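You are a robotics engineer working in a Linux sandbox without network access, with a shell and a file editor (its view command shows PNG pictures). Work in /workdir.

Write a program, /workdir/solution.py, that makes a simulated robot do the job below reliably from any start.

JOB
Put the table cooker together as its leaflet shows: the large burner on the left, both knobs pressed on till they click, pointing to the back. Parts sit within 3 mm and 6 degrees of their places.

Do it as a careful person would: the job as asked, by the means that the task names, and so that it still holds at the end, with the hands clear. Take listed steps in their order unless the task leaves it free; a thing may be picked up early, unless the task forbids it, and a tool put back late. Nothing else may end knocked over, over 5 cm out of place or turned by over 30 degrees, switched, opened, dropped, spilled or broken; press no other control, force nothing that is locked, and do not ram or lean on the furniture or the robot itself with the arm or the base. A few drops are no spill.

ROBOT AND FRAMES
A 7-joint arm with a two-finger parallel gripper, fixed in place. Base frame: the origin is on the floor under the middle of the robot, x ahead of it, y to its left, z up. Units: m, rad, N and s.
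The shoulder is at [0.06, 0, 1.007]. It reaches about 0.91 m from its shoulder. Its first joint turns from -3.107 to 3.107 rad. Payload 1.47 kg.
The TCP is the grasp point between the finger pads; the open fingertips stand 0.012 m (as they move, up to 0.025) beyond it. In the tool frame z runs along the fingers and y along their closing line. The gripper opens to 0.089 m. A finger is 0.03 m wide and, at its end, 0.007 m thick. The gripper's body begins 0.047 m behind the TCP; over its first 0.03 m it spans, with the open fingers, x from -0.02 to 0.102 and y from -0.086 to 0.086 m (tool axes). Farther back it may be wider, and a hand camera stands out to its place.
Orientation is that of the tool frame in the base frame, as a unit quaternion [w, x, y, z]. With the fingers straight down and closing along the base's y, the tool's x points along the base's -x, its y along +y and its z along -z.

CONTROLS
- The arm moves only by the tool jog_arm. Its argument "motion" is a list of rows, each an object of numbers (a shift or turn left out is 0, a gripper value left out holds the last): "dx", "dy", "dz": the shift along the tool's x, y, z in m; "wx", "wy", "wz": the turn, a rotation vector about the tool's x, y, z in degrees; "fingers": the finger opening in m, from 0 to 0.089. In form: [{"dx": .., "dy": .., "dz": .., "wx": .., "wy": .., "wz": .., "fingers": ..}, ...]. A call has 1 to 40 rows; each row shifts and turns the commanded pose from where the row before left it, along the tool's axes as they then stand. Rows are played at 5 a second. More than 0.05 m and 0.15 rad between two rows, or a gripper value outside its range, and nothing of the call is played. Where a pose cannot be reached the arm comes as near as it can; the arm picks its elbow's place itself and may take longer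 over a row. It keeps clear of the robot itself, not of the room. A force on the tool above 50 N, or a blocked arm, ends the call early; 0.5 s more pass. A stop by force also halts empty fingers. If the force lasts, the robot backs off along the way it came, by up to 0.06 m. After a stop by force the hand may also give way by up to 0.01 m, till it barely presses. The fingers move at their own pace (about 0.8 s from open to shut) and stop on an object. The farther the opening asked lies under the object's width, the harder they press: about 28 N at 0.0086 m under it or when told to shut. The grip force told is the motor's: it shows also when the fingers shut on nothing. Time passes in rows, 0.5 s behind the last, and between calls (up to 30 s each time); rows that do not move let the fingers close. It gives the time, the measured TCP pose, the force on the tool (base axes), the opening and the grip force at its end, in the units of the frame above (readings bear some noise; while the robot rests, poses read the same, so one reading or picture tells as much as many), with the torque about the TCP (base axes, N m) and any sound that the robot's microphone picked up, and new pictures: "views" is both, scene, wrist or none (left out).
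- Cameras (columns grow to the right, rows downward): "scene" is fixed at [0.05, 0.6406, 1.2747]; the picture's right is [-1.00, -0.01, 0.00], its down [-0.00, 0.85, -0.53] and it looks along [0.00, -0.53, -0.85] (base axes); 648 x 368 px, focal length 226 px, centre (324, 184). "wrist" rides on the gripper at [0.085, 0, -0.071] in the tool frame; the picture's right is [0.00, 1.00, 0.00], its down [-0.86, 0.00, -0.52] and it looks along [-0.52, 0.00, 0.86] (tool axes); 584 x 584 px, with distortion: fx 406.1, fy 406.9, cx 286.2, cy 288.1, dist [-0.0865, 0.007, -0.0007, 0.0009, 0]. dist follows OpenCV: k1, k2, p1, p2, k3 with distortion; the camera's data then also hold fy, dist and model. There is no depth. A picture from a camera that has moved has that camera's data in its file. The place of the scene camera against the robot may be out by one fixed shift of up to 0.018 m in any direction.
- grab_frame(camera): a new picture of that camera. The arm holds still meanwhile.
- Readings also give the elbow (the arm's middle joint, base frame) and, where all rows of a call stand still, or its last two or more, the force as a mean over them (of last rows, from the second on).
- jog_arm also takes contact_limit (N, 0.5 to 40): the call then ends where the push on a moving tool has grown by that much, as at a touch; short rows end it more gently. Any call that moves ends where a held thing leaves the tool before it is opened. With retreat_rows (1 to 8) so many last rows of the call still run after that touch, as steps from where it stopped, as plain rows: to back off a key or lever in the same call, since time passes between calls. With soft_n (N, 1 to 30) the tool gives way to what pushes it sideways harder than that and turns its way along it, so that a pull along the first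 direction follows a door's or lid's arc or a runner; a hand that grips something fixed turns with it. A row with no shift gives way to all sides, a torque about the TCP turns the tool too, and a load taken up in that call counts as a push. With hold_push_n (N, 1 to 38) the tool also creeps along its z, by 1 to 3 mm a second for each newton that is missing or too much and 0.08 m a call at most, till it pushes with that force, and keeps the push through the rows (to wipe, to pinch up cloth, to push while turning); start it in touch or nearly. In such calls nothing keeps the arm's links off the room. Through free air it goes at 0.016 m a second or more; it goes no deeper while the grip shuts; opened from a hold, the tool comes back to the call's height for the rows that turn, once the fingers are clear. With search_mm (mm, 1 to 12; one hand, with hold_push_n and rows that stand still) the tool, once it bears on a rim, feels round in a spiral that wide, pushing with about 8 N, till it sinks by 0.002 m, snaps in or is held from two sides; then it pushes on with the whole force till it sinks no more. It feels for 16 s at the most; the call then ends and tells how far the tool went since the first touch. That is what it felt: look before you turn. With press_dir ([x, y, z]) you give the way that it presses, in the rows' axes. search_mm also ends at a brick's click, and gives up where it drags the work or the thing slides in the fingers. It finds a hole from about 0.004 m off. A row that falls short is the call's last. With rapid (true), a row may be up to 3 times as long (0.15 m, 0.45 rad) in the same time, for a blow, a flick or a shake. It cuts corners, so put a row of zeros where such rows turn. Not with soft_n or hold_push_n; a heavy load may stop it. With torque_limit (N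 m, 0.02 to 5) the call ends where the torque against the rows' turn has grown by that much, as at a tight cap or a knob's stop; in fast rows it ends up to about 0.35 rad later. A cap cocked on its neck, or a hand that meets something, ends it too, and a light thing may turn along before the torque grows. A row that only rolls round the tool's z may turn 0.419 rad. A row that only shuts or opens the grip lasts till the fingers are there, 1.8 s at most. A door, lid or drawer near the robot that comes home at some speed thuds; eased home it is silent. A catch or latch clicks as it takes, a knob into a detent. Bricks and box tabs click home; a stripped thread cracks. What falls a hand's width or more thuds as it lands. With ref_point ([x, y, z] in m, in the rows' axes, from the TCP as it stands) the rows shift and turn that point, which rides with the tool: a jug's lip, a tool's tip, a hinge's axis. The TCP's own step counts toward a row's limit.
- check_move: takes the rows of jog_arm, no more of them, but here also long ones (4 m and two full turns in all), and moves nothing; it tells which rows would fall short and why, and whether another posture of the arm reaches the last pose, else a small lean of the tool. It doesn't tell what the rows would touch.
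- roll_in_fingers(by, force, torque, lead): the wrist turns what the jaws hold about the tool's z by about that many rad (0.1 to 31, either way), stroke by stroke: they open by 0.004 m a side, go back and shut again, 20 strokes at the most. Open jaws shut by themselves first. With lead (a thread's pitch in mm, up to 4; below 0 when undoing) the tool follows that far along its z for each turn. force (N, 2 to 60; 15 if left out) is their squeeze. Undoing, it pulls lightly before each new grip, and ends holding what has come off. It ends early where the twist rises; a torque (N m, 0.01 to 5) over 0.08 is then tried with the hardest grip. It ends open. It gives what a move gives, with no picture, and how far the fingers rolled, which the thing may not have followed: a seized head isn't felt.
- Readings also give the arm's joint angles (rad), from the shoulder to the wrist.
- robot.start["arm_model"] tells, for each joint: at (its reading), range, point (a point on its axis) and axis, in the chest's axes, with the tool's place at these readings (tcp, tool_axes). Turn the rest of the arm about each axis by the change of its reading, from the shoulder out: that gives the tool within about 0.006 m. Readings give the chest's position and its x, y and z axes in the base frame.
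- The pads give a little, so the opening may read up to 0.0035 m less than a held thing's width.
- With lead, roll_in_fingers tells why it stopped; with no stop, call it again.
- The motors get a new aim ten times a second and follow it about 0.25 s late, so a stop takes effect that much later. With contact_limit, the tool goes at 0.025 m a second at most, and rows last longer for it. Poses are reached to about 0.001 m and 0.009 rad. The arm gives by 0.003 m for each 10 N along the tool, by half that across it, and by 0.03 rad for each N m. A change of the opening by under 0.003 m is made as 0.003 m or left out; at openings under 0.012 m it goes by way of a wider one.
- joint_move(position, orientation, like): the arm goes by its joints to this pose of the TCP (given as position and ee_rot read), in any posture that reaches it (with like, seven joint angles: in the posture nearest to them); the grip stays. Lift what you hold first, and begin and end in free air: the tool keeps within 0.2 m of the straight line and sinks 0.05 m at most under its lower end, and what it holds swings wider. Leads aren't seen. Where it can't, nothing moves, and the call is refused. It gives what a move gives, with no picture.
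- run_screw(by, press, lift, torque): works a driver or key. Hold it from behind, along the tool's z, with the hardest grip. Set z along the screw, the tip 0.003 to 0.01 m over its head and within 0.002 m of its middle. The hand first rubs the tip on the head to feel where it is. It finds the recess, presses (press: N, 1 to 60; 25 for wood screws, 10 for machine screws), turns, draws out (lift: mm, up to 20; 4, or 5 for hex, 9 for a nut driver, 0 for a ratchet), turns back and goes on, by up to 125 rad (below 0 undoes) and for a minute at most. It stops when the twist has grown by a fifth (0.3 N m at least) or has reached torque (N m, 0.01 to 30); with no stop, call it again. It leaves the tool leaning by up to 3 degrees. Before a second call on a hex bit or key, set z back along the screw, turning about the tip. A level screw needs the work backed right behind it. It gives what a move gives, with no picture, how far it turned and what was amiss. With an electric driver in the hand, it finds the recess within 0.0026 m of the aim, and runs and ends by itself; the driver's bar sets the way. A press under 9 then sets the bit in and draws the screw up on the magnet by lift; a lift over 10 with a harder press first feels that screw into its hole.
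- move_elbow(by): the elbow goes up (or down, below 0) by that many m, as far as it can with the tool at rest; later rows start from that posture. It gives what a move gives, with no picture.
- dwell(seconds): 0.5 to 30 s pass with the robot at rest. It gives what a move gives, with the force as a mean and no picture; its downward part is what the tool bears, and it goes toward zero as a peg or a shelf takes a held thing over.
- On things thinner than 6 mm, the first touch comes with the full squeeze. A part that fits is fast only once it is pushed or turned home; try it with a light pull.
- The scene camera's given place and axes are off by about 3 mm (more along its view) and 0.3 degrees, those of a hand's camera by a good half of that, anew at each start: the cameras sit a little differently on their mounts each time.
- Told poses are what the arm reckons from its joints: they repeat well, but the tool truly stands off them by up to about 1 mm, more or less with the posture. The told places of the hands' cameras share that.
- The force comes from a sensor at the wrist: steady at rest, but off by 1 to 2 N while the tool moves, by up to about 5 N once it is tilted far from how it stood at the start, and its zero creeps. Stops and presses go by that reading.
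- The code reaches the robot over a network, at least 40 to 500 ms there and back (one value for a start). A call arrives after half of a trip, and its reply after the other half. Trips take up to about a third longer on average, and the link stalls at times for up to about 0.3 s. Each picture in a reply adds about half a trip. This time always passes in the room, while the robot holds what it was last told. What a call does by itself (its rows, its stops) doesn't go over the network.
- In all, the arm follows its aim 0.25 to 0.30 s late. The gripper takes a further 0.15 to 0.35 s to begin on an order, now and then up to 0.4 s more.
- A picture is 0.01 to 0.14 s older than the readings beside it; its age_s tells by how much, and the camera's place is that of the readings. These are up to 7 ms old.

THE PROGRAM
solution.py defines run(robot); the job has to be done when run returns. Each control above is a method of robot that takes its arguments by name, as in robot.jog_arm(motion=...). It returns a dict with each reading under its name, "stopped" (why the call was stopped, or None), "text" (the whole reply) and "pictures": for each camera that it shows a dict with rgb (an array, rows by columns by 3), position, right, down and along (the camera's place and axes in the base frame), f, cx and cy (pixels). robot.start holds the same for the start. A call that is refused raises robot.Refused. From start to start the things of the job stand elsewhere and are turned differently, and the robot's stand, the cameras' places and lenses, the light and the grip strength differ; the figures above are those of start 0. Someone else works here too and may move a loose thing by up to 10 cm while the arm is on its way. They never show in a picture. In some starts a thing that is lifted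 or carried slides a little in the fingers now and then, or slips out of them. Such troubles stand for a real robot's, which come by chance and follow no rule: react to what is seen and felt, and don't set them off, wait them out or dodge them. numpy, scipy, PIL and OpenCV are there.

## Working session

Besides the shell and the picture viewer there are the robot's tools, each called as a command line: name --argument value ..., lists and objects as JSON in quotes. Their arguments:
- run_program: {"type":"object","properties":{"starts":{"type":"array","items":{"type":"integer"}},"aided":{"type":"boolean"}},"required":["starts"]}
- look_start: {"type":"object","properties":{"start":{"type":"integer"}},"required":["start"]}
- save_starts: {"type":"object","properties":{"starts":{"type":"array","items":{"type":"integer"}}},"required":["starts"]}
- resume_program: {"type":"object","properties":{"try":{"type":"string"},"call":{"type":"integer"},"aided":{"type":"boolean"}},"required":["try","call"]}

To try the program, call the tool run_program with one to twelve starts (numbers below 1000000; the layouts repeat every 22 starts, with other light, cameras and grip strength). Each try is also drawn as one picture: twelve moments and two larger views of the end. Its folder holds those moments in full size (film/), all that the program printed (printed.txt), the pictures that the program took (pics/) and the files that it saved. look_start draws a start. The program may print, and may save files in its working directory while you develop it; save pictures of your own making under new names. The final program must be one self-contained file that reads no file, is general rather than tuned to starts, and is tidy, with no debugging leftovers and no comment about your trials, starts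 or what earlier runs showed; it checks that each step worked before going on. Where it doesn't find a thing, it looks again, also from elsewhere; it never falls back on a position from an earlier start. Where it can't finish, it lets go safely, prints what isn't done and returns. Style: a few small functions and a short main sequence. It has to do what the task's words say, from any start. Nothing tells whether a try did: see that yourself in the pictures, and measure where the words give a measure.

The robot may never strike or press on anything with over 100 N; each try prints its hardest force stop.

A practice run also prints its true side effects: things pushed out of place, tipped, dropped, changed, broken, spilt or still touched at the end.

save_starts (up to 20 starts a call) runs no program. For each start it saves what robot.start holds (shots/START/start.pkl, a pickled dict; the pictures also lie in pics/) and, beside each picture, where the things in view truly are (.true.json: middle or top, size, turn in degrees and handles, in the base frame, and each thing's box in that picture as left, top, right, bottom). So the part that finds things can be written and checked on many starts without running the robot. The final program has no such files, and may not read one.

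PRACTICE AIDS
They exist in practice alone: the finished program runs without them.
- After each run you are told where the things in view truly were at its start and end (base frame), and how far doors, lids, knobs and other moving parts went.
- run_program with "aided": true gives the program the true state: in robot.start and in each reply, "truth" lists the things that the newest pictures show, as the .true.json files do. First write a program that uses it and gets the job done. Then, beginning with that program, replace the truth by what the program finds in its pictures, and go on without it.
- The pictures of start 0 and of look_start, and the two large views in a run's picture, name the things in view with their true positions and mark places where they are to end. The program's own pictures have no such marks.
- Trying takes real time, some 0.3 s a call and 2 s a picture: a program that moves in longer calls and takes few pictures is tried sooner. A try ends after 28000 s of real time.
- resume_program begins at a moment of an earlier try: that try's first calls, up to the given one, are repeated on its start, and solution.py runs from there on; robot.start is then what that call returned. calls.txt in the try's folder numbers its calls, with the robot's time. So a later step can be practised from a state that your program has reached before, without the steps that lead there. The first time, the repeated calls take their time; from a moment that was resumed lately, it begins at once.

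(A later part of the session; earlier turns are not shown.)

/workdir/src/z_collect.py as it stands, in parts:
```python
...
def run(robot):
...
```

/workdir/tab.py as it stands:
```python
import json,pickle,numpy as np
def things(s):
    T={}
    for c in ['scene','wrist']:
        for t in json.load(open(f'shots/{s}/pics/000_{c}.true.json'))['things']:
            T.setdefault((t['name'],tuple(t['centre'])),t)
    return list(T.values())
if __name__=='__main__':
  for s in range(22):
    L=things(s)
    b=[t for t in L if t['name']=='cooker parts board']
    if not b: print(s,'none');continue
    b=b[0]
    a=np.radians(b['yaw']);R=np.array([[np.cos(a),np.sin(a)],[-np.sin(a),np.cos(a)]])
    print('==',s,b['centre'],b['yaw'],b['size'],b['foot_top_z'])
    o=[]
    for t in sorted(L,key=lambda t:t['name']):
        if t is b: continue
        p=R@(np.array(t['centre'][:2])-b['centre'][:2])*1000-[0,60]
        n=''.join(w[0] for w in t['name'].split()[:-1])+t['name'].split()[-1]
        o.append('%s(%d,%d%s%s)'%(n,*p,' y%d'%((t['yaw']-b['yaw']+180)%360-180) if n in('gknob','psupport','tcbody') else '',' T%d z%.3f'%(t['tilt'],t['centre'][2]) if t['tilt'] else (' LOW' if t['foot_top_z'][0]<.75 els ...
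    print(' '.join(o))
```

```bash
cd /workdir && cat src/c_arm.py src/d_vision.py src/z_collect.py; cat mont.py; ls runs runs/008_start2
```

```text
# ---------------------------------------------------------------- the arm

def azimuth(point):
    return np.arctan2(point[1], point[0] - SHOULDER[0])


def tool_axes(point, lean=0.0, roll=0.0):
    """The fingers down, leaning away from the robot; without roll the camera is on the far side."""
    return turn(Z * azimuth(point)) @ turn(-Y * lean) @ turn(X * np.pi) @ turn(Z * roll)


def posture(T):
    """A tool pose as (azimuth, radius, height, lean about x, lean about y, roll)."""
    local = inv(tool_axes(T[:3, 3])) @ T
    swing = unit(np.cross(Z, local[:3, 2])) * tilt(local)
    roll = untwist(turn(-swing) @ local)[5]
    return np.array([azimuth(T[:3, 3]), norm((T[:3, 3] - SHOULDER)[:2]), T[2, 3], *swing[:2], roll])


def from_posture(six):
    angle, radius, height, swing_x, swing_y, roll = six
    point = np.array([SHOULDER[0] + radius * np.cos(angle), radius * np.sin(angle), height])
    return shift(point) @ tool_axes(point) @ turn([swing_x, swing_y, 0]) @ turn(Z * roll)


def spare_reach(T):
    """How much farther the wrist could stretch from the shoulder with the tool at T."""
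    wrist = T[:3, 3] - 0.247 * T[:3, 2] - SHOULDER
    along = wrist @ T[:3, 2]
    return 0.648 - np.hypot(norm(wrist - along * T[:3, 2]) - 0.076, along)


class Arm:
    """The robot's controls in terms of poses."""

    def __init__(self, robot):
        self.robot = robot
        self.reading = robot.start
        self.mount = np.eye(4)  # the camera's true pose in the frame that it is told to have

    @property
    def pose(self):
        w, x, y, z = self.reading["ee_rot"]
        return shift(self.reading["position"]) @ turn(Rotation.from_quat([x, y, z, w]).as_rotvec())

    @property
    def opening(self):
        return self.reading["finger_gap"]

    def jog(self, rows, **options):
        """Play the rows; False if they were stopped."""
        for first in range(0, len(rows), 40):
            self.reading = self.robot.jog_arm(motion=rows[first:first + 40], **options)
            if self.reading["stopped"]:
                return False
        return True

    def follow(self, poses, fingers=None, **options):
        rows = []
        for before, after in zip([self.pose, *poses], poses):
            step = untwist(inv(before) @ after) / [1, 1, 1, DEG, DEG, DEG]
            rows.append(dict(zip(("dx", "dy", "dz", "wx", "wy", "wz"), map(float, step))))
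        if fingers is not None:
            rows[0]["fingers"] = float(fingers)
        return self.jog(rows, **options)

    def line(self, goal, step=0.02, **options):
        """Move straight to the goal."""
        start = self.pose
        way = untwist(inv(start) @ goal)
        count = int(max(norm(way[:3]) / step, norm(way[3:]) / 0.1)) + 1
        return self.follow([start @ twist(way * k / count) for k in range(1, count + 1)], **options)

    def sweep(self, goals, step=0.035, **options):
        """Move through the goals on arcs round the robot, never rolling the wrist through its stop."""
        poses, start = [], posture(self.pose)
        for goal in goals:
            way = posture(goal) - start
            length = norm(way[:3] * [max(start[1], start[1] + way[1]), 1, 1])
            count = int(max(length / step, (abs(way[0]) + norm(way[3:5]) + abs(way[5])) / 0.13)) + 1
            poses += [from_posture(start + way * k / count) for k in range(1, count + 1)]
            start = start + way
        return self.follow(poses, **options)

    def unfold(self, goal):
        """Go to the goal with the elbow up and the wrist in the middle of its range."""
        x, y, z, w = Rotation.from_matrix(goal[:3, :3]).as_quat()
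        self.reading = self.robot.joint_move(position=goal[:3, 3].tolist(), orientation=[w, x, y, z],
                                             like=[float(azimuth(goal[:3, 3])), 0, 0, 1.8, 0, 1.4, 0])

    def picture(self):
        self.jog([{}], views="wrist")
        return View(self.reading["pictures"]["wrist"], self.mount, self.pose, self.opening)


# ---------------------------------------------------------------- pictures and model fitting

class View:
    """One picture of the wrist camera."""

    def __init__(self, picture, mount, tool, opening):
        axes = Rotation.from_matrix(np.column_stack([picture[k] for k in ("right", "down", "along")]))
        self.told = shift(picture["position"]) @ turn(axes.as_rotvec())
        self.pose = self.told @ mount
        self.tool = tool
        self.lens = np.array([[picture["f"], 0, picture["cx"]], [0, picture["fy"], picture["cy"]], [0, 0, 1]])
        self.dist = np.array(picture["dist"], float)
        self.rgb = cv2.GaussianBlur(np.asarray(picture["rgb"], np.float32), (0, 0), 0.8)
        self.screens = [(tool, gripper_boxes(opening)[:6])]  # (pose, boxes) of what may hide things

    @property
    def eye(self):
        return self.pose[:3, 3]

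    def project(self, points):
        q = (points - self.eye) @ self.pose[:3, :3]
        x, y = np.moveaxis(np.clip(q[..., :2] / np.maximum(q[..., 2:], 1e-4), -1.3, 1.3), -1, 0)
        k1, k2, p1, p2, k3 = self.dist
        r = x * x + y * y
        f = 1 + r * (k1 + r * (k2 + r * k3))
        u, v = x * f + 2 * p1 * x * y + p2 * (r + 2 * x * x), y * f + p1 * (r + 2 * y * y) + 2 * p2 * x * y
        return np.stack([u, v], -1) * self.lens.diagonal()[:2] + self.lens[:2, 2]

    def on_level(self, pixels, height):
        """Where the pixels' rays meet a level plane."""
        xy = cv2.undistortPoints(np.reshape(pixels, (-1, 1, 2)).astype(float), self.lens, self.dist)[:, 0]
        rays = np.c_[xy, np.ones(len(xy))] @ self.pose[:3, :3].T
        return self.eye + rays * (height - self.eye[2]) / rays[:, 2:]

    def sample(self, pixels):
        u, v = np.moveaxis(np.atleast_2d(pixels.T).T.astype(np.float32), -1, 0)
        return cv2.remap(self.rgb, u, v, cv2.INTER_LINEAR, borderMode=cv2.BORDER_REPLICATE)

    def shows(self, points):
        pixels = self.project(points)
        seen = ((pixels > 4) & (pixels < np.array(self.rgb.shape[1::-1]) - 5)).all(-1)
        for frame, boxes in self.screens:
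            seen &= ~boxes_hide(boxes, apply(inv(frame), self.eye), apply(inv(frame), points))
        return seen


def find_edges(view, points, tangents, reach):
    """Search across each outline point for an edge.

    Gives the way to the edge in pixels, how that changes as the point moves, and the edge's clearness (0 to 1).
    """
    pixels = view.project(points)
    along = unit(view.project(points + MM * tangents) - pixels)
    across = along[:, ::-1] * [1, -1]
    normals = unit(np.cross(tangents, points - view.eye))
    gain = ((view.project(points + MM * normals) - pixels) * across).sum(1, keepdims=True) / MM
    steps = np.arange(-np.ceil(reach) - 2, np.ceil(reach) + 2.1, 0.5)
    lines = pixels[:, None] + steps[:, None] * across[:, None]
    colour = sum(view.sample(lines + k * along[:, None]) for k in (-1.2, 0, 1.2)) / 3
    slope = norm(colour[:, 4:] - colour[:, :-4], axis=-1) / 2
    before, here, after, steps = slope[:, :-2], slope[:, 1:-1], slope[:, 2:], steps[3:-3]
    merit = (here >= after) * (here > before) * here * np.exp(-0.5 * (steps / reach) ** 2)
    best = np.arange(len(points)), merit.argmax(1)
    a, b, c = before[best], here[best], after[best]
    way = steps[best[1]] + 0.25 * np.clip((a - c) / np.minimum(a - 2 * b + c, -1e-6), -1, 1)
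    return way, gain * normals, (merit[best] > 0) * b * b / (b * b + 36)


def match_outline(view, solid, T, reach):
    """Match the solid's outline at T with the picture: points, gradients, ways, weights and the share that fits."""
    points, tangents, silhouette = solid.outline(apply(inv(T), view.eye))
    points, tangents = apply(T, points), tangents @ T[:3, :3].T
    seen = view.shows(points)
    if seen.sum() < 12:
        return np.zeros((0, 3)), np.zeros((0, 3)), np.zeros(0), np.zeros(0), 0.0
    way, gradient, clearness = find_edges(view, points[seen], tangents[seen], reach)
    worth = np.where(silhouette[seen], 1.0, 0.4)
    weight = worth * clearness / (1 + (2 * way / reach) ** 2) * min(1.0, 80 / worth.sum())
    return points[seen], gradient, way, weight, np.average(clearness * np.exp(-0.5 * way ** 2), weights=worth)


def jacobian(frame, points, gradient):
    """How the pixels move with a twist of the points in the given frame."""
    gradient = gradient @ frame[:3, :3]
    return np.c_[gradient, np.cross(apply(inv(frame), points), gradient)]


def fit(solid, guess, views, spread, reaches=(8, 5, 3, 2, 2)):
    """The pose near the guess at which the outline fits best, and how well (0 to 1).

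    The spread tells how sure the guess is, in mm and degrees along the solid's axes.
    """
    prior = np.diag((np.array(spread) * [MM, MM, MM, DEG, DEG, DEG]) ** -2.0)
    middle = shift(solid.centre)
    T = guess
    for reach in reaches:
        matrix, vector = prior.copy(), -prior @ untwist(inv(guess @ middle) @ T @ middle)
        shares = []
        for view in views:
            points, gradient, way, weight, share = match_outline(view, solid, T, reach)
            J = jacobian(T @ middle, points, gradient)
            matrix += J.T @ (J * weight[:, None])
            vector += J.T @ (weight * way)
            shares.append(share)
        T = T @ middle @ twist(np.linalg.solve(matrix, vector)) @ inv(middle)
    return T, float(np.mean(shares))


# ---------------------------------------------------------------- finding the cooker

def dark_spots(view):
    """Pixels of small, round, dark things on a bright ground."""
    grey = view.rgb.mean(2)
    ground = cv2.morphologyEx(grey, cv2.MORPH_CLOSE, np.ones((35, 35), np.uint8))
    contours, _ = cv2.findContours((grey < 0.55 * ground).astype(np.uint8), cv2.RETR_LIST, cv2.CHAIN_APPROX_NONE)
    circles = [(cv2.minEnclosingCircle(c), cv2.contourArea(cv2.convexHull(c))) for c in contours]
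    return np.array([centre for (centre, r), area in circles if 5 < r < 16 and area > 0.55 * np.pi * r * r])


def spot_cooker(view):
    """The cooker's rough pose from the pattern of its eight rubber sockets, or None."""
    spots = dark_spots(view)
    if len(spots) < len(SOCKETS):
        return None
    spots = view.on_level(spots, USUAL_TOP_HEIGHT) @ [1, 1j, 0]
    pattern = SOCKETS @ [1, 1j, 0]
    best, least = None, 3 * MM
    for first in spots:
        for last in spots:
            factor = (last - first) / (pattern[-1] - pattern[0])
            middle = (first + last) / 2
            facing_robot = (1j * factor * np.conj(middle)).real > 0
            if 0.8 < abs(factor) < 1.25 and facing_robot:
                miss = np.abs((middle + factor * pattern)[:, None] - spots).min(1).mean()
                if miss < least:
                    best, least = (middle, factor), miss
    if best is None:
        return None
    middle, factor = best
    centre = view.eye + (np.array([middle.real, middle.imag, USUAL_TOP_HEIGHT]) - view.eye) / abs(factor)
    return shift(centre - 3 * MM * Z) @ turn(Z * np.angle(factor))


def calibrate(cooker, views):
    """Fit the cooker's pose and the camera's mount to the sockets in all views."""
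    prior = np.diag((np.array([20, 20, 20, 0.02, 0.02, 10, 2, 2, 3, 0.3, 0.3, 0.3])
                     * np.tile([MM, MM, MM, DEG, DEG, DEG], 2)) ** -2.0)
    mount = np.eye(4)
    for reach in (12, 12, 10, 8, 6, 4, 3, 2, 2):
        matrix, vector, shares = prior.copy(), -prior @ np.r_[np.zeros(6), untwist(mount)], []
        for view in views:
            view.pose = view.told @ mount
            points, gradient, way, weight, share = match_outline(view, SOCKET_SHAPES, cooker, reach)
            J = np.c_[jacobian(cooker, points, gradient), -jacobian(view.pose, points, gradient)]
            matrix += J.T @ (J * weight[:, None])
            vector += J.T @ (weight * way)
            shares.append(share)
        step = np.linalg.solve(matrix, vector)
        cooker, mount = cooker @ twist(step[:6]), mount @ twist(step[6:])
    return cooker, mount, min(shares)


def viewpoint(target, distance, roll=0.0, lean=20 * DEG, angle=24 * DEG):
    """A tool pose within reach from which the camera sees the target at that angle from the fingers' line."""
    sight = CAMERA + distance * np.array([-np.sin(angle), 0, np.cos(angle)])
    for lean in np.arange(lean, 70 * DEG, 3 * DEG):
        T = shift(target) @ tool_axes(target, lean, roll) @ shift(-sight)
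        if spare_reach(T) > 0.03:
            break
    return T


def find_cooker(arm):
    """Look round for the cooker, then measure it and the camera's mount from several sides."""
    for k, (radius, angle) in enumerate([(r, a) for r in (0.62, 0.48) for a in (25, 0, 50, -25, 75, -50, -75)]):
        target = SHOULDER + [radius * np.cos(angle * DEG), radius * np.sin(angle * DEG), USUAL_TOP_HEIGHT - SHOULDER[2]]
        goal = viewpoint(target, 0.42)
        arm.sweep([goal]) if k else arm.unfold(goal)
        cooker = spot_cooker(arm.picture())
        if cooker is None:
            continue
        views = []
        for point, distance, roll in ((0 * X, 0.28, 100), (0 * X, 0.30, 0), (0 * X, 0.28, -100),
                                      (BURNERS[0], 0.19, 0), (BURNERS[1], 0.19, 0)):
            arm.sweep([viewpoint(apply(cooker, point), distance, roll * DEG, 10 * DEG, 28 * DEG)])
            views.append(arm.picture())
        cooker, mount, share = calibrate(cooker, views)
        print("cooker", cooker[:3, 3].round(4), np.round(untwist(cooker)[5] / DEG, 2), (untwist(mount) / [MM, MM, MM, DEG, DEG, DEG]).round(2), round(share, 2))
        if share > 0.5:
            arm.mount = mount
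            return cooker
    return None


import pickle
def run(robot):
    arm = Arm(robot)
    log = []
    plain = arm.picture
    def picture(tag="cal"):
        v = plain()
        log.append(dict(tag=tag, pic=arm.reading["pictures"]["wrist"], tool=arm.pose, opening=arm.opening, truth=arm.reading.get("truth"), q=arm.reading["joint angles"]))
        return v
    arm.picture = picture
    cooker = find_cooker(arm)
    things = {}
    for x in (0.38, 0.13, -0.13, -0.38):
        t = apply(cooker, [x, -0.09, BOARD_LEVEL])
        roll = azimuth(t) - untwist(cooker)[5] - np.pi / 2
        if not arm.sweep([viewpoint(t, 0.43, roll, 22 * DEG, 20 * DEG)]): print("stopped", arm.reading["text"])
        arm.picture("survey")
        for t in arm.reading["truth"]: things[t["name"], tuple(t["centre"])] = t
    parts = [t for t in things.values() if not any(w in t["name"] for w in ("board", "body", "leaflet"))]
    parts.sort(key=lambda t: azimuth(t["centre"]), reverse=True)
    for t in parts:
        c = np.array(t["centre"])
        if abs(c[2] - 0.77) > 0.04: continue
        d = 0.27 if "support" in t["name"] else 0.24
        goals = [viewpoint(c, d, 0, 22 * DEG, 22 * DEG), viewpoint(c, d - .03, 0, 10 * DEG, 38 * DEG)]
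        for g in goals:
            if not arm.sweep([g]) or norm(arm.pose[:3, 3] - g[:3, 3]) > .005: print("short", t["name"], spare_reach(g), arm.reading["text"])
            arm.picture(t)
    pickle.dump(dict(log=log, cooker=cooker, mount=arm.mount), open("log.pkl", "wb"))
    print(len(parts), "q3", np.abs([l["q"][2] for l in log]).max(), arm.reading["clock"])
import sys,cv2,numpy as np
# mont.py ncols size flip files...
n=int(sys.argv[1]);sz=int(sys.argv[2]);fl=int(sys.argv[3])
ims=[]
for f in sys.argv[4:]:
    im=cv2.imread(f)
    if fl: im=im[::-1,::-1]
    im=cv2.resize(im,(sz,int(sz*im.shape[0]/im.shape[1])),interpolation=cv2.INTER_AREA if sz<im.shape[1] else cv2.INTER_CUBIC).copy()
    cv2.putText(im,f.split('/')[-1][:-4],(5,18),0,.6,(0,255,255),2);ims.append(im)
H=max(i.shape[0] for i in ims)
ims=[np.pad(i,((0,H-i.shape[0]),(0,0),(0,0))) for i in ims]
while len(ims)%n: ims.append(ims[0]*0)
cv2.imwrite('/workdir/v.png',np.vstack([np.hstack(ims[i:i+n]) for i in range(0,len(ims),n)]))
runs:
003_start1
004_start6
005_start8
006_start8
007_start8
008_start15
008_start2

runs/008_start2:
calls.txt
film
film.png
log.pkl
pics
printed.txt
solution.py
```

```bash
cd /workdir && ls runs/008_start2/pics | head -12; python mont.py 4 480 0 runs/008_start2/pics/0*_wrist.png 2>/dev/null; python - <<'E'
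import glob,subprocess
a=sorted(glob.glob('/workdir/runs/008_start2/pics/*wrist.png'));b=sorted(glob.glob('/workdir/runs/008_start15/pics/*wrist.png'))
print(len(a),len(b))
subprocess.run(['python','mont.py','4','480','0']+a[6:10]+b[6:10]+a[10:14])
E
```

```text
000_scene.json
000_scene.png
000_wrist.json
000_wrist.png
002_wrist.json
002_wrist.png
005_wrist.json
005_wrist.png
007_wrist.json
007_wrist.png
010_wrist.json
010_wrist.png
41 41
```

View /workdir/v.png

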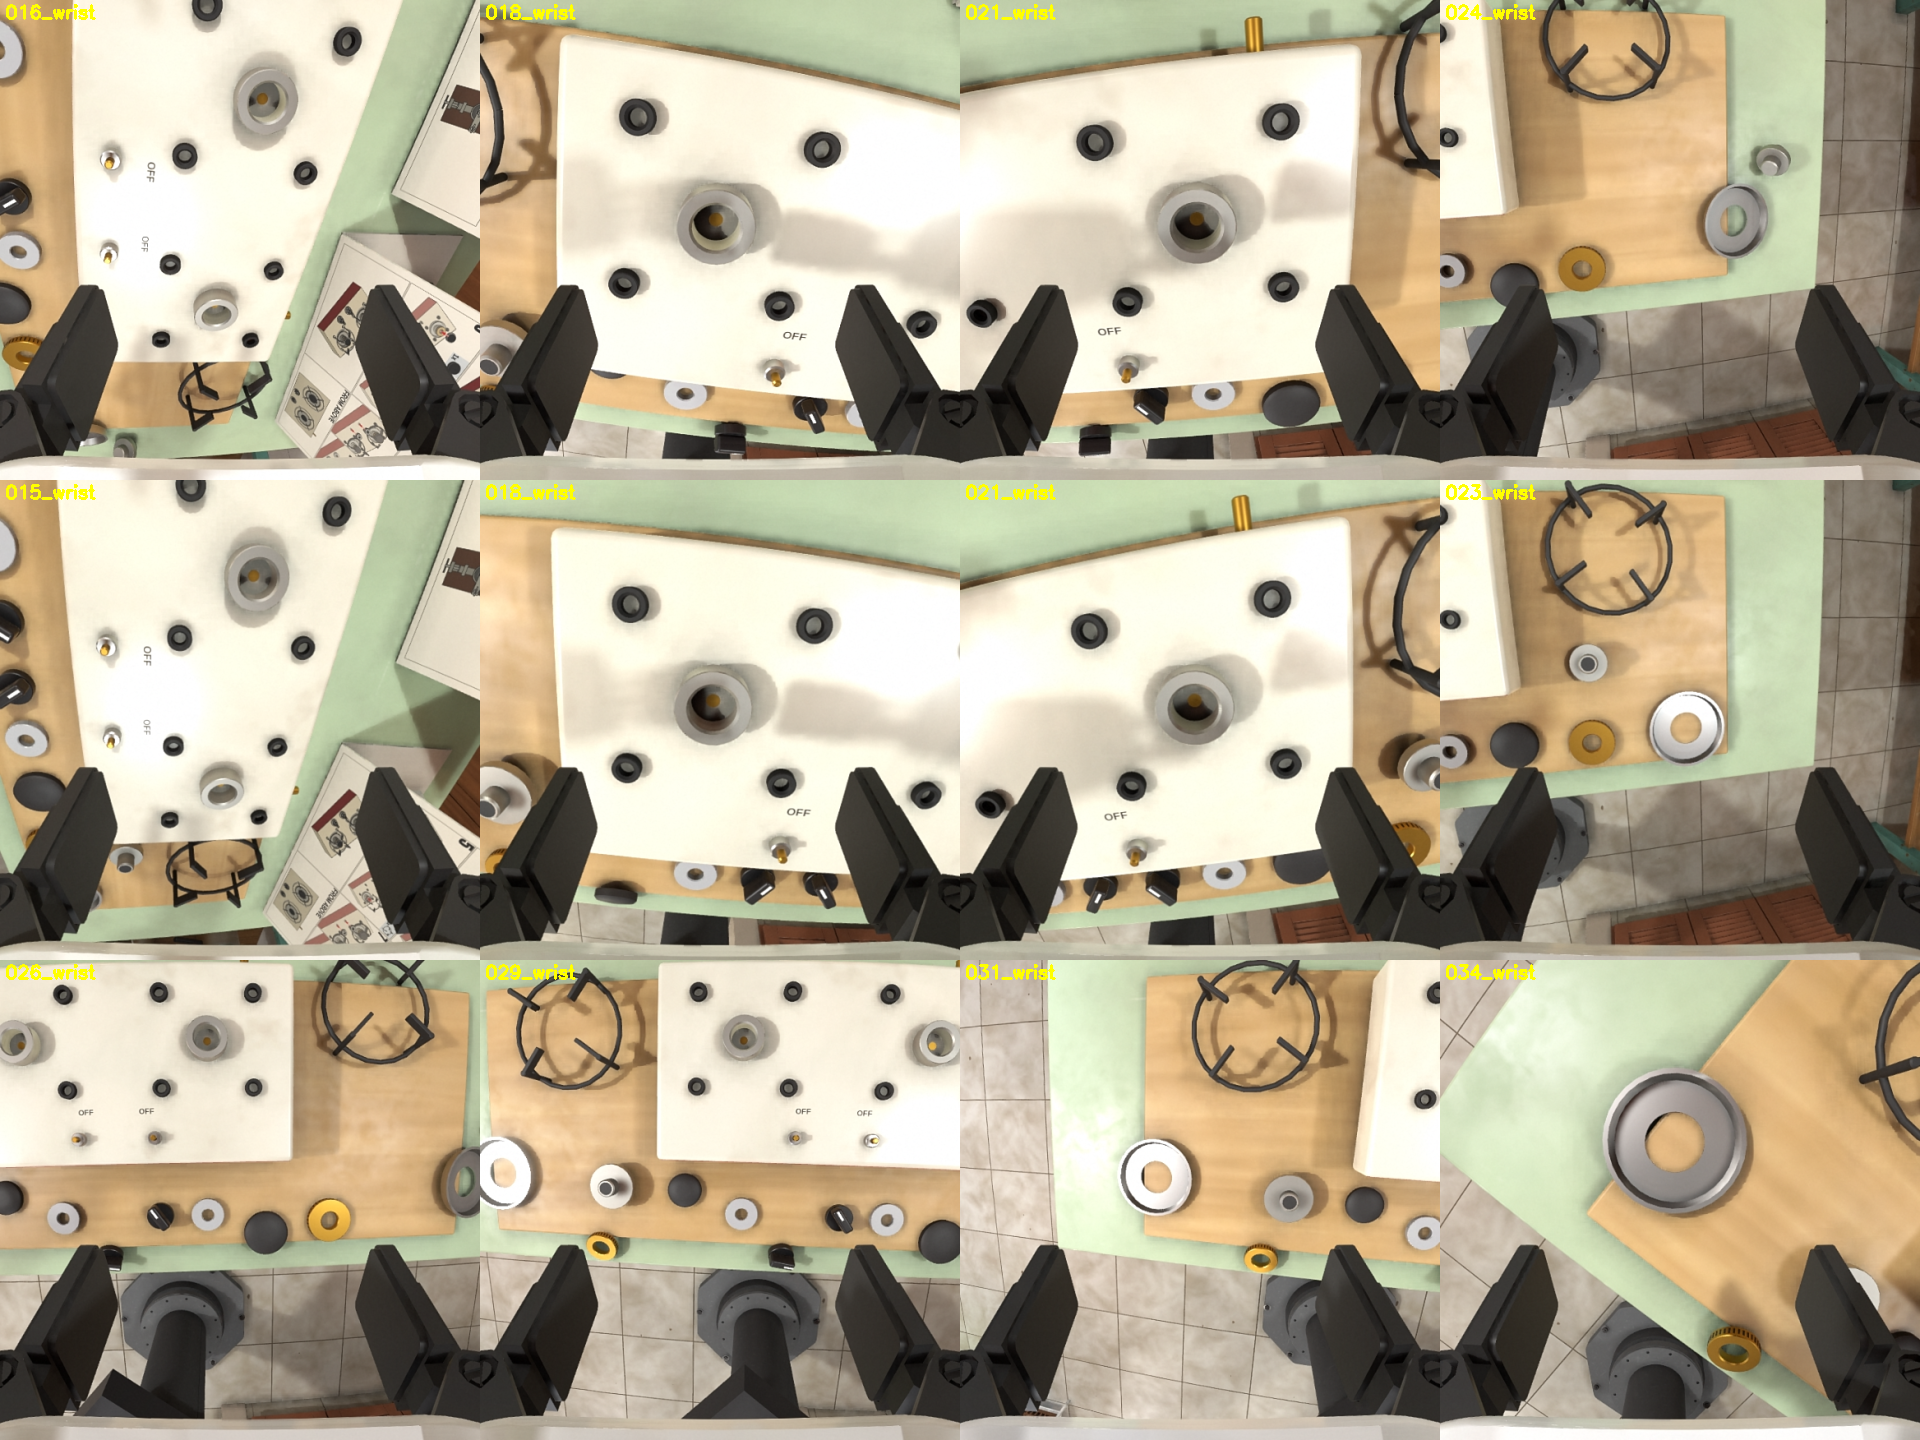

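```bash
cd /workdir && sed -i 's/for x in (0.38, 0.13, -0.13, -0.38):/for x in (0.42, 0.14, -0.14, -0.42):/; s/\[x, -0.09, BOARD_LEVEL\]/[x, -0.115, BOARD_LEVEL]/' src/z_collect.py && cat src/a_*.py src/b_*.py src/c_*.py src/d_*.py src/z_collect.py > solution.py && cat tab2.py | head -40; python tab2.py | head -60
```

```text
from tab import things
import numpy as np
for s in [2,3,4,10,12,13,14,15,20]:
    L=things(s)
    k=[t for t in L if t['name']=='gas knob']; z=[t for t in L if t['name']=='knob bezel']
    cands=[t for t in z if not t['tilt']]
    best=None
    for t in cands:
        yaw=t['yaw']
        for kn in k:
            for sg in (-1,1):
                if abs((kn['yaw']-yaw-35*sg+180)%360-180)<2 and not kn['tilt']: best=(yaw,kn,sg)
    yaw,kn,sg=best
    a=np.radians(yaw);R=np.array([[np.cos(a),np.sin(a)],[-np.sin(a),np.cos(a)]])
    c=np.array(kn['centre'][:2])-R.T@[.0315*sg,-.185]
    print('==',s,c.round(3),yaw,len(L))
    o=[]
    for t in sorted(L,key=lambda t:t['name']):
        p=R@(np.array(t['centre'][:2])-c)*1000
        n=''.join(w[0] for w in t['name'].split()[:-1])+t['name'].split()[-1]
        o.append('%s(%d,%d%s%s)'%(n,*p,' y%d'%((t['yaw']-yaw+180)%360-180) if n in('gknob','psupport','tcbody') else '',' T%d z%.3f'%(t['tilt'],t['centre'][2]) if t['tilt'] else (' LOW' if t['foot_top_z'][0]<.75 else '')))
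    print(' '.join(o))
== 2 [0.565 0.46 ] -49.0 14
ddish(-430,-138) ddish(458,-152 T13 z0.757) gknob(-38,-242 y-108 T30 z0.759) gknob(31,-185 y35) kbezel(-93,-183) kbezel(92,-184) lbbase(-259,-150) lbcap(168,-212) lfring(253,-197) psupport(-313,40 y9) psupport(306,68 y-179 T7 z0.775) sbbase(511,-73 T125 z0.760) sbcap(-168,-155) sfring(-285,-239 T21 z0.752)
== 3 [0.47  0.458] -40.0 14
ddish(-438,-135) ddish(389,-121) gknob(-33,-184 y-35) gknob(31,-184 y35) kbezel(-93,-184) kbezel(92,-184) lbbase(-265,-103) lbcap(169,-185) lfring(264,-190) psupport(-370,82 y111) psupport(401,81 y151 T7 z0.775) sbbase(264,-105) sbcap(-177,-231 T30 z0.756) sfring(-243,-235 T25 z0.753)
== 4 [0.546 0.461] -43.0 14
ddish(-382,-88) ddish(381,-129) gknob(-32,-184 y-35) gknob(31,-185 y35) kbezel(-155,-166) kbezel(92,-184) lbbase(-264,-104) lbcap(169,-184) lfring(264,-188) psupport(-420,63 y-95 T7 z0.775) psupport(396,64 y-99) sbbase(243,-78) sbcap(-169,-236 T25 z0.754) sfring(-279,-175)
== 10 [0.586 0.442] -49.0 14
ddish(-459,-144 T13 z0.757) ddish(452,-191 T15 z0.758) gknob(-32,-185 y-35) gknob(31,-185 y35) kbezel(-93,-185) kbezel(92,-183) lbbase(-266,-106) lbcap(174,-166) lfring(268,-224) psupport(-401,61 y-150 T7 z0.775) psupport(333,70 y66) sbbase(283,-95) sbcap(-170,-185) sfring(-260,-176)
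== 12 [0.493 0.472] -46.0 14
ddish(-434,-145) ddish(474,-155 T10 z0.754) gknob(-32,-184 y-35) gknob(31,-184 y35) kbezel(-92,-185) kbezel(93,-184) lbbase(-265,-106) lbcap(171,-204) lfring(259,-124) psupport(-365,18 y95) psupport(316,52 y27) sbbase(336,-137) sbcap(-190,-241 T22 z0.753) sfring(-283,-180)
== 13 [0.564 0.321] -51.0 14
ddish(-435,-189) ddish(430,-160) gknob(-33,-185 y-35) gknob(31,-185 y35) kbezel(-93,-185) kbezel(92,-185) lbbase(-264,-104) lbcap(180,-164) lfring(277,-180) psupport(-315,48 y-149) psupport(422,1 y95 T7 z0.775) sbbase(264,-106) sbcap(-190,-198) sfring(-283,-201)
== 14 [0.693 0.113] -85.0 14
ddish(-443,-206) ddish(460,-170 T12 z0.756) gknob(-32,-185 y-35) gknob(31,-184 y35) kbezel(-152,-215) kbezel(92,-184) lbbase(-288,-105) lbcap(169,-183) lfring(249,-184) psupport(-327,47 y-163) psupport(328,56 y103) sbbase(337,-149) sbcap(-178,-151) sfring(-339,-202)
== 15 [0.565 0.48 ] -45.0 14
ddish(-443,-159) ddish(388,-180) gknob(-32,-185 y-35) gknob(31,-184 y35) kbezel(-93,-185) kbezel(91,-184) lbbase(-266,-107) lbcap(168,-183) lfring(264,-188) psupport(-418,24 y-87 T7 z0.775) psupport(302,36 y-100) sbbase(269,-87) sbcap(-172,-232 T33 z0.756) sfring(-283,-210)
== 20 [0.641 0.348] -51.0 15
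ddish(-429,-202) ddish(466,-216 T11 z0.755) gknob(-31,-185 y-35) gknob(31,-185 y35) kbezel(-93,-185) kbezel(92,-185) lbbase(-265,-105) lbcap(193,-179) lfring(285,-196) psupport(-442,-37 y0 T7 z0.775) psupport(290,86 y-173 T7 z0.775) sbbase(264,-105) sbcap(-230,12) sfring(-248,-237 T24 z0.753) tcbody(0,0 y0)
```

run_program --starts '[11,18,20,21,0,5,9,13]' --aided true

```text
start 11: the program ran to its end; ended at 128 s after 76 calls; force stops 0; side effects: none; picture: runs/009_start11/film.png
truly, at the start (base frame, m): drip dish middle [0.233, 0.536, 0.758], turned -162.0 degrees; large burner base middle [0.343, 0.478, 0.773], turned -125.0 degrees; large flame ring middle [0.585, -0.022, 0.757], turned 53.0 degrees; large burner cap middle [0.555, 0.06, 0.758], turned -159.0 degrees; pan support middle [0.357, 0.677, 0.775], turned 115.0 degrees; knob bezel middle [0.345, 0.262, 0.752], turned 134.0 degrees; drip dish middle [0.693, -0.148, 0.758], turned -8.0 degrees; small burner base middle [0.852, -0.116, 0.76], turned 108.0 degrees; small flame ring middle [0.292, 0.407, 0.757], turned -52.0 degrees; small burner cap middle [0.31, 0.342, 0.758], turned -120.0 degrees; pan support middle [0.806, 0.054, 0.781], turned -139.0 degrees; knob bezel middle [0.518, 0.13, 0.756], turned -52.0 degrees; gas knob middle [0.397, 0.192, 0.759], turned 137.0 degrees; gas knob middle [0.48, 0.178, 0.765], turned -17.0 degrees; table cooker body middle [0.606, 0.318, 0.793], turned -52.0 degrees; cooker parts board middle [0.558, 0.281, 0.746], turned -52.0 degrees
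truly, at the end (base frame, m): drip dish middle [0.233, 0.536, 0.758], turned -162.0 degrees; large burner base middle [0.343, 0.478, 0.773], turned -125.0 degrees; large flame ring middle [0.585, -0.022, 0.757], turned 53.0 degrees; large burner cap middle [0.555, 0.06, 0.758], turned -159.0 degrees; pan support middle [0.357, 0.677, 0.775], turned 115.0 degrees; knob bezel middle [0.345, 0.262, 0.752], turned 134.0 degrees; drip dish middle [0.693, -0.148, 0.758], turned -8.0 degrees; small burner base middle [0.852, -0.116, 0.76], turned 108.0 degrees; small flame ring middle [0.292, 0.407, 0.757], turned -52.0 degrees; small burner cap middle [0.31, 0.342, 0.758], turned -120.0 degrees; pan support middle [0.806, 0.054, 0.781], turned -139.0 degrees; knob bezel middle [0.518, 0.13, 0.756], turned -52.0 degrees; gas knob middle [0.397, 0.192, 0.759], turned 137.0 degrees; gas knob middle [0.48, 0.178, 0.765], turned -17.0 degrees
cooker [0.6144 0.3249 0.816 ] -51.59 [-1.1  -0.04  2.08 -0.22 -0.13 -0.07] 0.86
14 q3 0.84 127.3

start 18: the program ran to its end; ended at 128 s after 80 calls; force stops 0; side effects: none; picture: runs/009_start18/film.png
truly, at the start (base frame, m): drip dish middle [0.146, 0.598, 0.758], turned 78.0 degrees; large burner base middle [0.29, 0.551, 0.773], turned 64.0 degrees; large flame ring middle [0.628, 0.117, 0.757], turned -16.0 degrees; large burner cap middle [0.562, 0.204, 0.758], turned -46.0 degrees; pan support middle [0.321, 0.8, 0.775], turned 33.0 degrees; knob bezel middle [0.38, 0.394, 0.756], turned -46.0 degrees; drip dish middle [0.73, 0.063, 0.758], turned -46.0 degrees; small burner base middle [0.829, 0.03, 0.761], turned 116.0 degrees; small flame ring middle [0.221, 0.687, 0.757], turned 38.0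 degrees; small burner cap middle [0.329, 0.428, 0.758], turned -32.0 degrees; pan support middle [0.874, 0.192, 0.781], turned 130.0 degrees; knob bezel middle [0.509, 0.259, 0.756], turned -46.0 degrees; gas knob middle [0.422, 0.35, 0.765], turned -81.0 degrees; gas knob middle [0.467, 0.304, 0.765], turned -11.0 degrees; table cooker body middle [0.579, 0.455, 0.793], turned -46.0 degrees; cooker parts board middle [0.535, 0.413, 0.746], turned -46.0 degrees
truly, at the end (base frame, m): large flame ring middle [0.628, 0.117, 0.757], turned -16.0 degrees; large burner cap middle [0.562, 0.204, 0.758], turned -46.0 degrees; knob bezel middle [0.38, 0.394, 0.756], turned -46.0 degrees; drip dish middle [0.73, 0.063, 0.758], turned -46.0 degrees; small burner base middle [0.829, 0.03, 0.761], turned 116.0 degrees; small burner cap middle [0.329, 0.428, 0.758], turned -32.0 degrees; pan support middle [0.874, 0.192, 0.781], turned 130.0 degrees; knob bezel middle [0.509, 0.259, 0.756], turned -46.0 degrees; gas knob middle [0.422, 0.35, 0.765], turned -81.0 degrees; gas knob middle [0.467, 0.304, 0.765], turned -11.0 degrees; table cooker leaflet middle [0.954, 0.422, 0.873], turned -43.0 degrees
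cooker [0.5873 0.4628 0.8175] -46.43 [-2.09 -0.47 -0.04 -0.28 -0.01 -0.14] 0.89
14 q3 0.75 127.7

start 20: the program ran to its end; ended at 123 s after 76 calls; force stops 0; side effects: none; picture: runs/009_start20/film.png
truly, at the start (base frame, m): drip dish middle [0.213, 0.554, 0.758], turned 3.0 degrees; large burner base middle [0.392, 0.488, 0.773], turned -51.0 degrees; large flame ring middle [0.668, 0.003, 0.757], turned -42.0 degrees; large burner cap middle [0.623, 0.085, 0.758], turned 127.0 degrees; pan support middle [0.333, 0.668, 0.775], turned -51.0 degrees; knob bezel middle [0.438, 0.304, 0.756], turned -51.0 degrees; drip dish middle [0.766, -0.151, 0.755], turned -70.0 degrees; small burner base middle [0.726, 0.076, 0.773], turned -51.0 degrees; small flame ring middle [0.3, 0.391, 0.753], turned 108.0 degrees; small burner cap middle [0.506, 0.535, 0.758], turned 115.0 degrees; pan support middle [0.891, 0.177, 0.775], turned 136.0 degrees; knob bezel middle [0.555, 0.159, 0.756], turned -51.0 degrees; gas knob middle [0.477, 0.256, 0.765], turned -86.0 degrees; gas knob middle [0.517, 0.207, 0.765], turned -16.0 degrees; table cooker body middle [0.641, 0.348, 0.793], turned -51.0 degrees
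truly, at the end (base frame, m): large flame ring middle [0.668, 0.003, 0.757], turned -42.0 degrees; large burner cap middle [0.623, 0.085, 0.758], turned 127.0 degrees; drip dish middle [0.766, -0.151, 0.755], turned -70.0 degrees; small burner base middle [0.726, 0.076, 0.773], turned -51.0 degrees; small flame ring middle [0.3, 0.391, 0.753], turned 108.0 degrees; knob bezel middle [0.555, 0.159, 0.756], turned -51.0 degrees
cooker [0.6503 0.3549 0.8196] -50.96 [-2.15 -0.64  1.35 -0.22 -0.24  0.02] 0.9
14 q3 0.691 122.8

start 21: the program ran to its end; ended at 122 s after 80 calls; force stops 0; side effects: none; picture: runs/009_start21/film.png
truly, at the start (base frame, m): drip dish middle [0.044, 0.555, 0.758], turned 82.0 degrees; large burner base middle [0.231, 0.535, 0.773], turned -41.0 degrees; large flame ring middle [0.636, 0.23, 0.757], turned 165.0 degrees; large burner cap middle [0.484, 0.145, 0.755], turned 178.0 degrees; pan support middle [0.295, 0.699, 0.781], turned 103.0 degrees; knob bezel middle [0.31, 0.363, 0.756], turned -41.0 degrees; drip dish middle [0.712, 0.051, 0.758], turned 115.0 degrees; small burner base middle [0.757, 0.312, 0.773], turned -34.0 degrees; small flame ring middle [0.176, 0.471, 0.757], turned -41.0 degrees; small burner cap middle [0.23, 0.434, 0.758], turned -76.0 degrees; pan support middle [0.86, 0.209, 0.775], turned 20.0 degrees; knob bezel middle [0.451, 0.242, 0.756], turned -41.0 degrees; gas knob middle [0.356, 0.323, 0.765], turned -76.0 degrees; gas knob middle [0.405, 0.281, 0.765], turned -6.0 degrees; table cooker body middle [0.501, 0.443, 0.793], turned -41.0 degrees; cooker parts board middle [0.462, 0.397, 0.746], turned -41.0 degrees
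truly, at the end (base frame, m): drip dish middle [0.044, 0.555, 0.758], turned 82.0 degrees; large burner base middle [0.231, 0.535, 0.773], turned -41.0 degrees; large flame ring middle [0.636, 0.23, 0.757], turned 165.0 degrees; large burner cap middle [0.484, 0.145, 0.755], turned 178.0 degrees; pan support middle [0.295, 0.699, 0.781], turned 103.0 degrees; knob bezel middle [0.31, 0.363, 0.756], turned -41.0 degrees; drip dish middle [0.712, 0.051, 0.758], turned 115.0 degrees; small burner base middle [0.757, 0.312, 0.773], turned -34.0 degrees; small flame ring middle [0.176, 0.471, 0.757], turned -41.0 degrees; small burner cap middle [0.23, 0.434, 0.758], turned -76.0 degrees; pan support middle [0.86, 0.209, 0.775], turned 20.0 degrees; knob bezel middle [0.451, 0.242, 0.756], turned -41.0 degrees; gas knob middle [0.356, 0.323, 0.765], turned -76.0 degrees; gas knob middle [0.405, 0.281, 0.765], turned -6.0 degrees; table cooker leaflet middle [0.913, 0.466, 0.873], turned -42.0 degrees
cooker [0.5083 0.4517 0.8175] -40.51 [-0.8  -0.84 -2.94  0.04 -0.   -0.06] 0.89
14 q3 1.112 121.9

start 0: the program ran to its end; ended at 125 s after 80 calls; force stops 0; side effects: none; picture: runs/009_start0/film.png
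truly, at the start (base frame, m): drip dish middle [0.155, 0.685, 0.758], turned 86.0 degrees; large burner base middle [0.326, 0.633, 0.773], turned 131.0 degrees; large flame ring middle [0.58, 0.128, 0.757], turned -50.0 degrees; large burner cap middle [0.523, 0.205, 0.758], turned -50.0 degrees; knob bezel middle [0.356, 0.408, 0.756], turned -50.0 degrees; drip dish middle [0.706, 0.0, 0.758], turned 90.0 degrees; small burner base middle [0.685, 0.149, 0.773], turned 77.0 degrees; small flame ring middle [0.219, 0.518, 0.757], turned 61.0 degrees; small burner cap middle [0.307, 0.467, 0.758], turned -50.0 degrees; pan support middle [0.82, 0.232, 0.781], turned -36.0 degrees; knob bezel middle [0.474, 0.264, 0.756], turned -50.0 degrees; gas knob middle [0.395, 0.361, 0.765], turned -85.0 degrees; gas knob middle [0.435, 0.311, 0.765], turned -15.0 degrees; cooker parts board middle [0.512, 0.415, 0.746], turned -50.0 degrees; table cooker body middle [0.558, 0.454, 0.793], turned -50.0 degrees
truly, at the end (base frame, m): drip dish middle [0.155, 0.685, 0.758], turned 86.0 degrees; large burner base middle [0.326, 0.633, 0.773], turned 131.0 degrees; large flame ring middle [0.58, 0.128, 0.757], turned -50.0 degrees; large burner cap middle [0.523, 0.205, 0.758], turned -50.0 degrees; knob bezel middle [0.356, 0.408, 0.756], turned -50.0 degrees; drip dish middle [0.706, 0.0, 0.758], turned 90.0 degrees; small burner base middle [0.685, 0.149, 0.773], turned 77.0 degrees; small flame ring middle [0.219, 0.518, 0.757], turned 61.0 degrees; small burner cap middle [0.307, 0.467, 0.758], turned -50.0 degrees; pan support middle [0.82, 0.232, 0.781], turned -36.0 degrees; knob bezel middle [0.474, 0.264, 0.756], turned -50.0 degrees; gas knob middle [0.395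, 0.361, 0.765], turned -85.0 degrees; gas knob middle [0.435, 0.311, 0.765], turned -15.0 degrees
cooker [0.567  0.4613 0.8166] -50.52 [ 0.11 -0.6   2.22  0.06 -0.04  0.  ] 0.88
14 q3 1.208 124.6

start 5: the program ran to its end; ended at 140 s after 78 calls; force stops 0; side effects: none; picture: runs/009_start5/film.png
truly, at the start (base frame, m): drip dish middle [0.396, 0.464, 0.758], turned -120.0 degrees; large burner base middle [0.6, 0.322, 0.773], turned 118.0 degrees; large flame ring middle [0.477, -0.217, 0.757], turned -85.0 degrees; large burner cap middle [0.474, -0.122, 0.758], turned -85.0 degrees; pan support middle [0.61, 0.496, 0.775], turned -159.0 degrees; knob bezel middle [0.451, 0.14, 0.756], turned -85.0 degrees; drip dish middle [0.539, -0.36, 0.758], turned 6.0 degrees; small burner base middle [0.562, -0.264, 0.773], turned 77.0 degrees; small flame ring middle [0.401, 0.31, 0.757], turned -147.0 degrees; small burner cap middle [0.45, 0.235, 0.758], turned 61.0 degrees; pan support middle [0.685, -0.249, 0.781], turned 100.0 degrees; knob bezel middle [0.467, -0.045, 0.756], turned -85.0 degrees; gas knob middle [0.457, 0.08, 0.765], turned -120.0 degrees; gas knob middle [0.462, 0.016, 0.765], turned -50.0 degrees; table cooker body middle [0.644, 0.063, 0.793], turned -85.0 degrees; cooker parts board middle [0.584, 0.058, 0.746], turned -85.0 degrees
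truly, at the end (base frame, m): drip dish middle [0.396, 0.464, 0.758], turned -120.0 degrees; large burner base middle [0.6, 0.322, 0.773], turned 118.0 degrees; large flame ring middle [0.477, -0.217, 0.757], turned -85.0 degrees; large burner cap middle [0.474, -0.122, 0.758], turned -85.0 degrees; pan support middle [0.61, 0.496, 0.775], turned -159.0 degrees; knob bezel middle [0.451, 0.14, 0.756], turned -85.0 degrees; drip dish middle [0.539, -0.36, 0.758], turned 6.0 degrees; small burner base middle [0.562, -0.264, 0.773], turned 77.0 degrees; small flame ring middle [0.401, 0.31, 0.757], turned -147.0 degrees; small burner cap middle [0.45, 0.235, 0.758], turned 61.0 degrees; pan support middle [0.685, -0.249, 0.781], turned 100.0 degrees; knob bezel middle [0.467, -0.045, 0.756], turned -85.0 degrees; gas knob middle [0.457, 0.08, 0.765], turned -120.0 degrees; gas knob middle [0.462, 0.016, 0.765], turned -50.0 degrees; table cooker leaflet middle [0.933, -0.216, 0.873], turned -92.0 degrees; cooker parts board middle [0.584, 0.058, 0.746], turned -85.0 degrees
cooker [0.655  0.0636 0.819 ] -85.19 [ 0.68 -0.13  4.59 -0.02 -0.05  0.12] 0.89
14 q3 0.565 139.7

start 9: the program ran to its end; ended at 117 s after 80 calls; force stops 0; side effects: none; picture: runs/009_start9/film.png
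truly, at the start (base frame, m): drip dish middle [0.041, 0.614, 0.758], turned 171.0 degrees; large burner base middle [0.215, 0.578, 0.773], turned -51.0 degrees; large flame ring middle [0.469, 0.11, 0.757], turned 135.0 degrees; large burner cap middle [0.429, 0.191, 0.758], turned -51.0 degrees; pan support middle [0.287, 0.714, 0.781], turned 74.0 degrees; knob bezel middle [0.262, 0.394, 0.756], turned -51.0 degrees; drip dish middle [0.544, 0.002, 0.758], turned -142.0 degrees; small burner base middle [0.589, 0.157, 0.773], turned -49.0 degrees; small flame ring middle [0.146, 0.491, 0.757], turned -37.0 degrees; small burner cap middle [0.214, 0.454, 0.758], turned -51.0 degrees; pan support middle [0.738, 0.172, 0.781], turned -144.0 degrees; knob bezel middle [0.38, 0.25, 0.756], turned -51.0 degrees; gas knob middle [0.301, 0.347, 0.765], turned -86.0 degrees; gas knob middle [0.341, 0.297, 0.765], turned -16.0 degrees; cooker parts board middle [0.418, 0.401, 0.746], turned -51.0 degrees; table cooker body middle [0.465, 0.44, 0.793], turned -51.0 degrees
truly, at the end (base frame, m): drip dish middle [0.041, 0.614, 0.758], turned 171.0 degrees; large burner base middle [0.215, 0.578, 0.773], turned -51.0 degrees; large flame ring middle [0.469, 0.11, 0.757], turned 135.0 degrees; large burner cap middle [0.429, 0.191, 0.758], turned -51.0 degrees; pan support middle [0.287, 0.714, 0.781], turned 74.0 degrees; knob bezel middle [0.262, 0.394, 0.756], turned -51.0 degrees; drip dish middle [0.544, 0.002, 0.758], turned -142.0 degrees; small burner base middle [0.589, 0.157, 0.773], turned -49.0 degrees; small flame ring middle [0.146, 0.491, 0.757], turned -37.0 degrees; small burner cap middle [0.214, 0.454, 0.758], turned -51.0 degrees; pan support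 middle [0.738, 0.172, 0.781], turned -144.0 degrees; knob bezel middle [0.38, 0.25, 0.756], turned -51.0 degrees; gas knob middle [0.301, 0.347, 0.765], turned -86.0 degrees; gas knob middle [0.341, 0.297, 0.765], turned -16.0 degrees; cooker parts board middle [0.418, 0.401, 0.746], turned -51.0 degrees
cooker [0.4731 0.4472 0.8164] -50.74 [ 0.38 -0.78  1.86  0.04  0.03  0.29] 0.89
14 q3 1.093 116.7

start 13: the program ran to its end; ended at 104 s after 76 calls; force stops 0; side effects: none; picture: runs/009_start13/film.png
truly, at the start (base frame, m): drip dish middle [0.143, 0.54, 0.758], turned 178.0 degrees; large burner base middle [0.316, 0.461, 0.773], turned -51.0 degrees; large flame ring middle [0.598, -0.008, 0.757], turned -107.0 degrees; large burner cap middle [0.55, 0.077, 0.758], turned 134.0 degrees; pan support middle [0.403, 0.596, 0.781], turned 160.0 degrees; knob bezel middle [0.361, 0.277, 0.756], turned -51.0 degrees; drip dish middle [0.71, -0.115, 0.758], turned -130.0 degrees; small burner base middle [0.648, 0.048, 0.773], turned -51.0 degrees; small flame ring middle [0.229, 0.415, 0.757], turned -147.0 degrees; small burner cap middle [0.29, 0.344, 0.758], turned 116.0 degrees; pan support middle [0.831, -0.007, 0.775], turned 44.0 degrees; knob bezel middle [0.478, 0.132, 0.756], turned -51.0 degrees; gas knob middle [0.399, 0.23, 0.765], turned -86.0 degrees; gas knob middle [0.44, 0.18, 0.765], turned -16.0 degrees
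truly, at the end (base frame, m): drip dish middle [0.143, 0.54, 0.758], turned 178.0 degrees; large burner base middle [0.316, 0.461, 0.773], turned -51.0 degrees; large flame ring middle [0.598, -0.008, 0.757], turned -107.0 degrees; large burner cap middle [0.55, 0.077, 0.758], turned 134.0 degrees; pan support middle [0.403, 0.596, 0.781], turned 160.0 degrees; knob bezel middle [0.361, 0.277, 0.756], turned -51.0 degrees; drip dish middle [0.71, -0.115, 0.758], turned -130.0 degrees; small burner base middle [0.648, 0.048, 0.773], turned -51.0 degrees; small flame ring middle [0.229, 0.415, 0.757], turned -147.0 degrees; small burner cap middle [0.29, 0.344, 0.758], turned 116.0 degrees; pan support middle [0.831, -0.007, 0.775], turned 44.0 degrees; knob bezel middle [0.478, 0.132, 0.756], turned -51.0 degrees; gas knob middle [0.399, 0.23, 0.765], turned -86.0 degrees; gas knob middle [0.44, 0.18, 0.765], turned -16.0 degrees; table cooker leaflet middle [0.917, 0.28, 0.873], turned -52.0 degrees
cooker [0.573  0.3279 0.8183] -51.39 [-1.87  0.53  2.39 -0.24  0.06 -0.06] 0.86
14 q3 0.696 103.5
```

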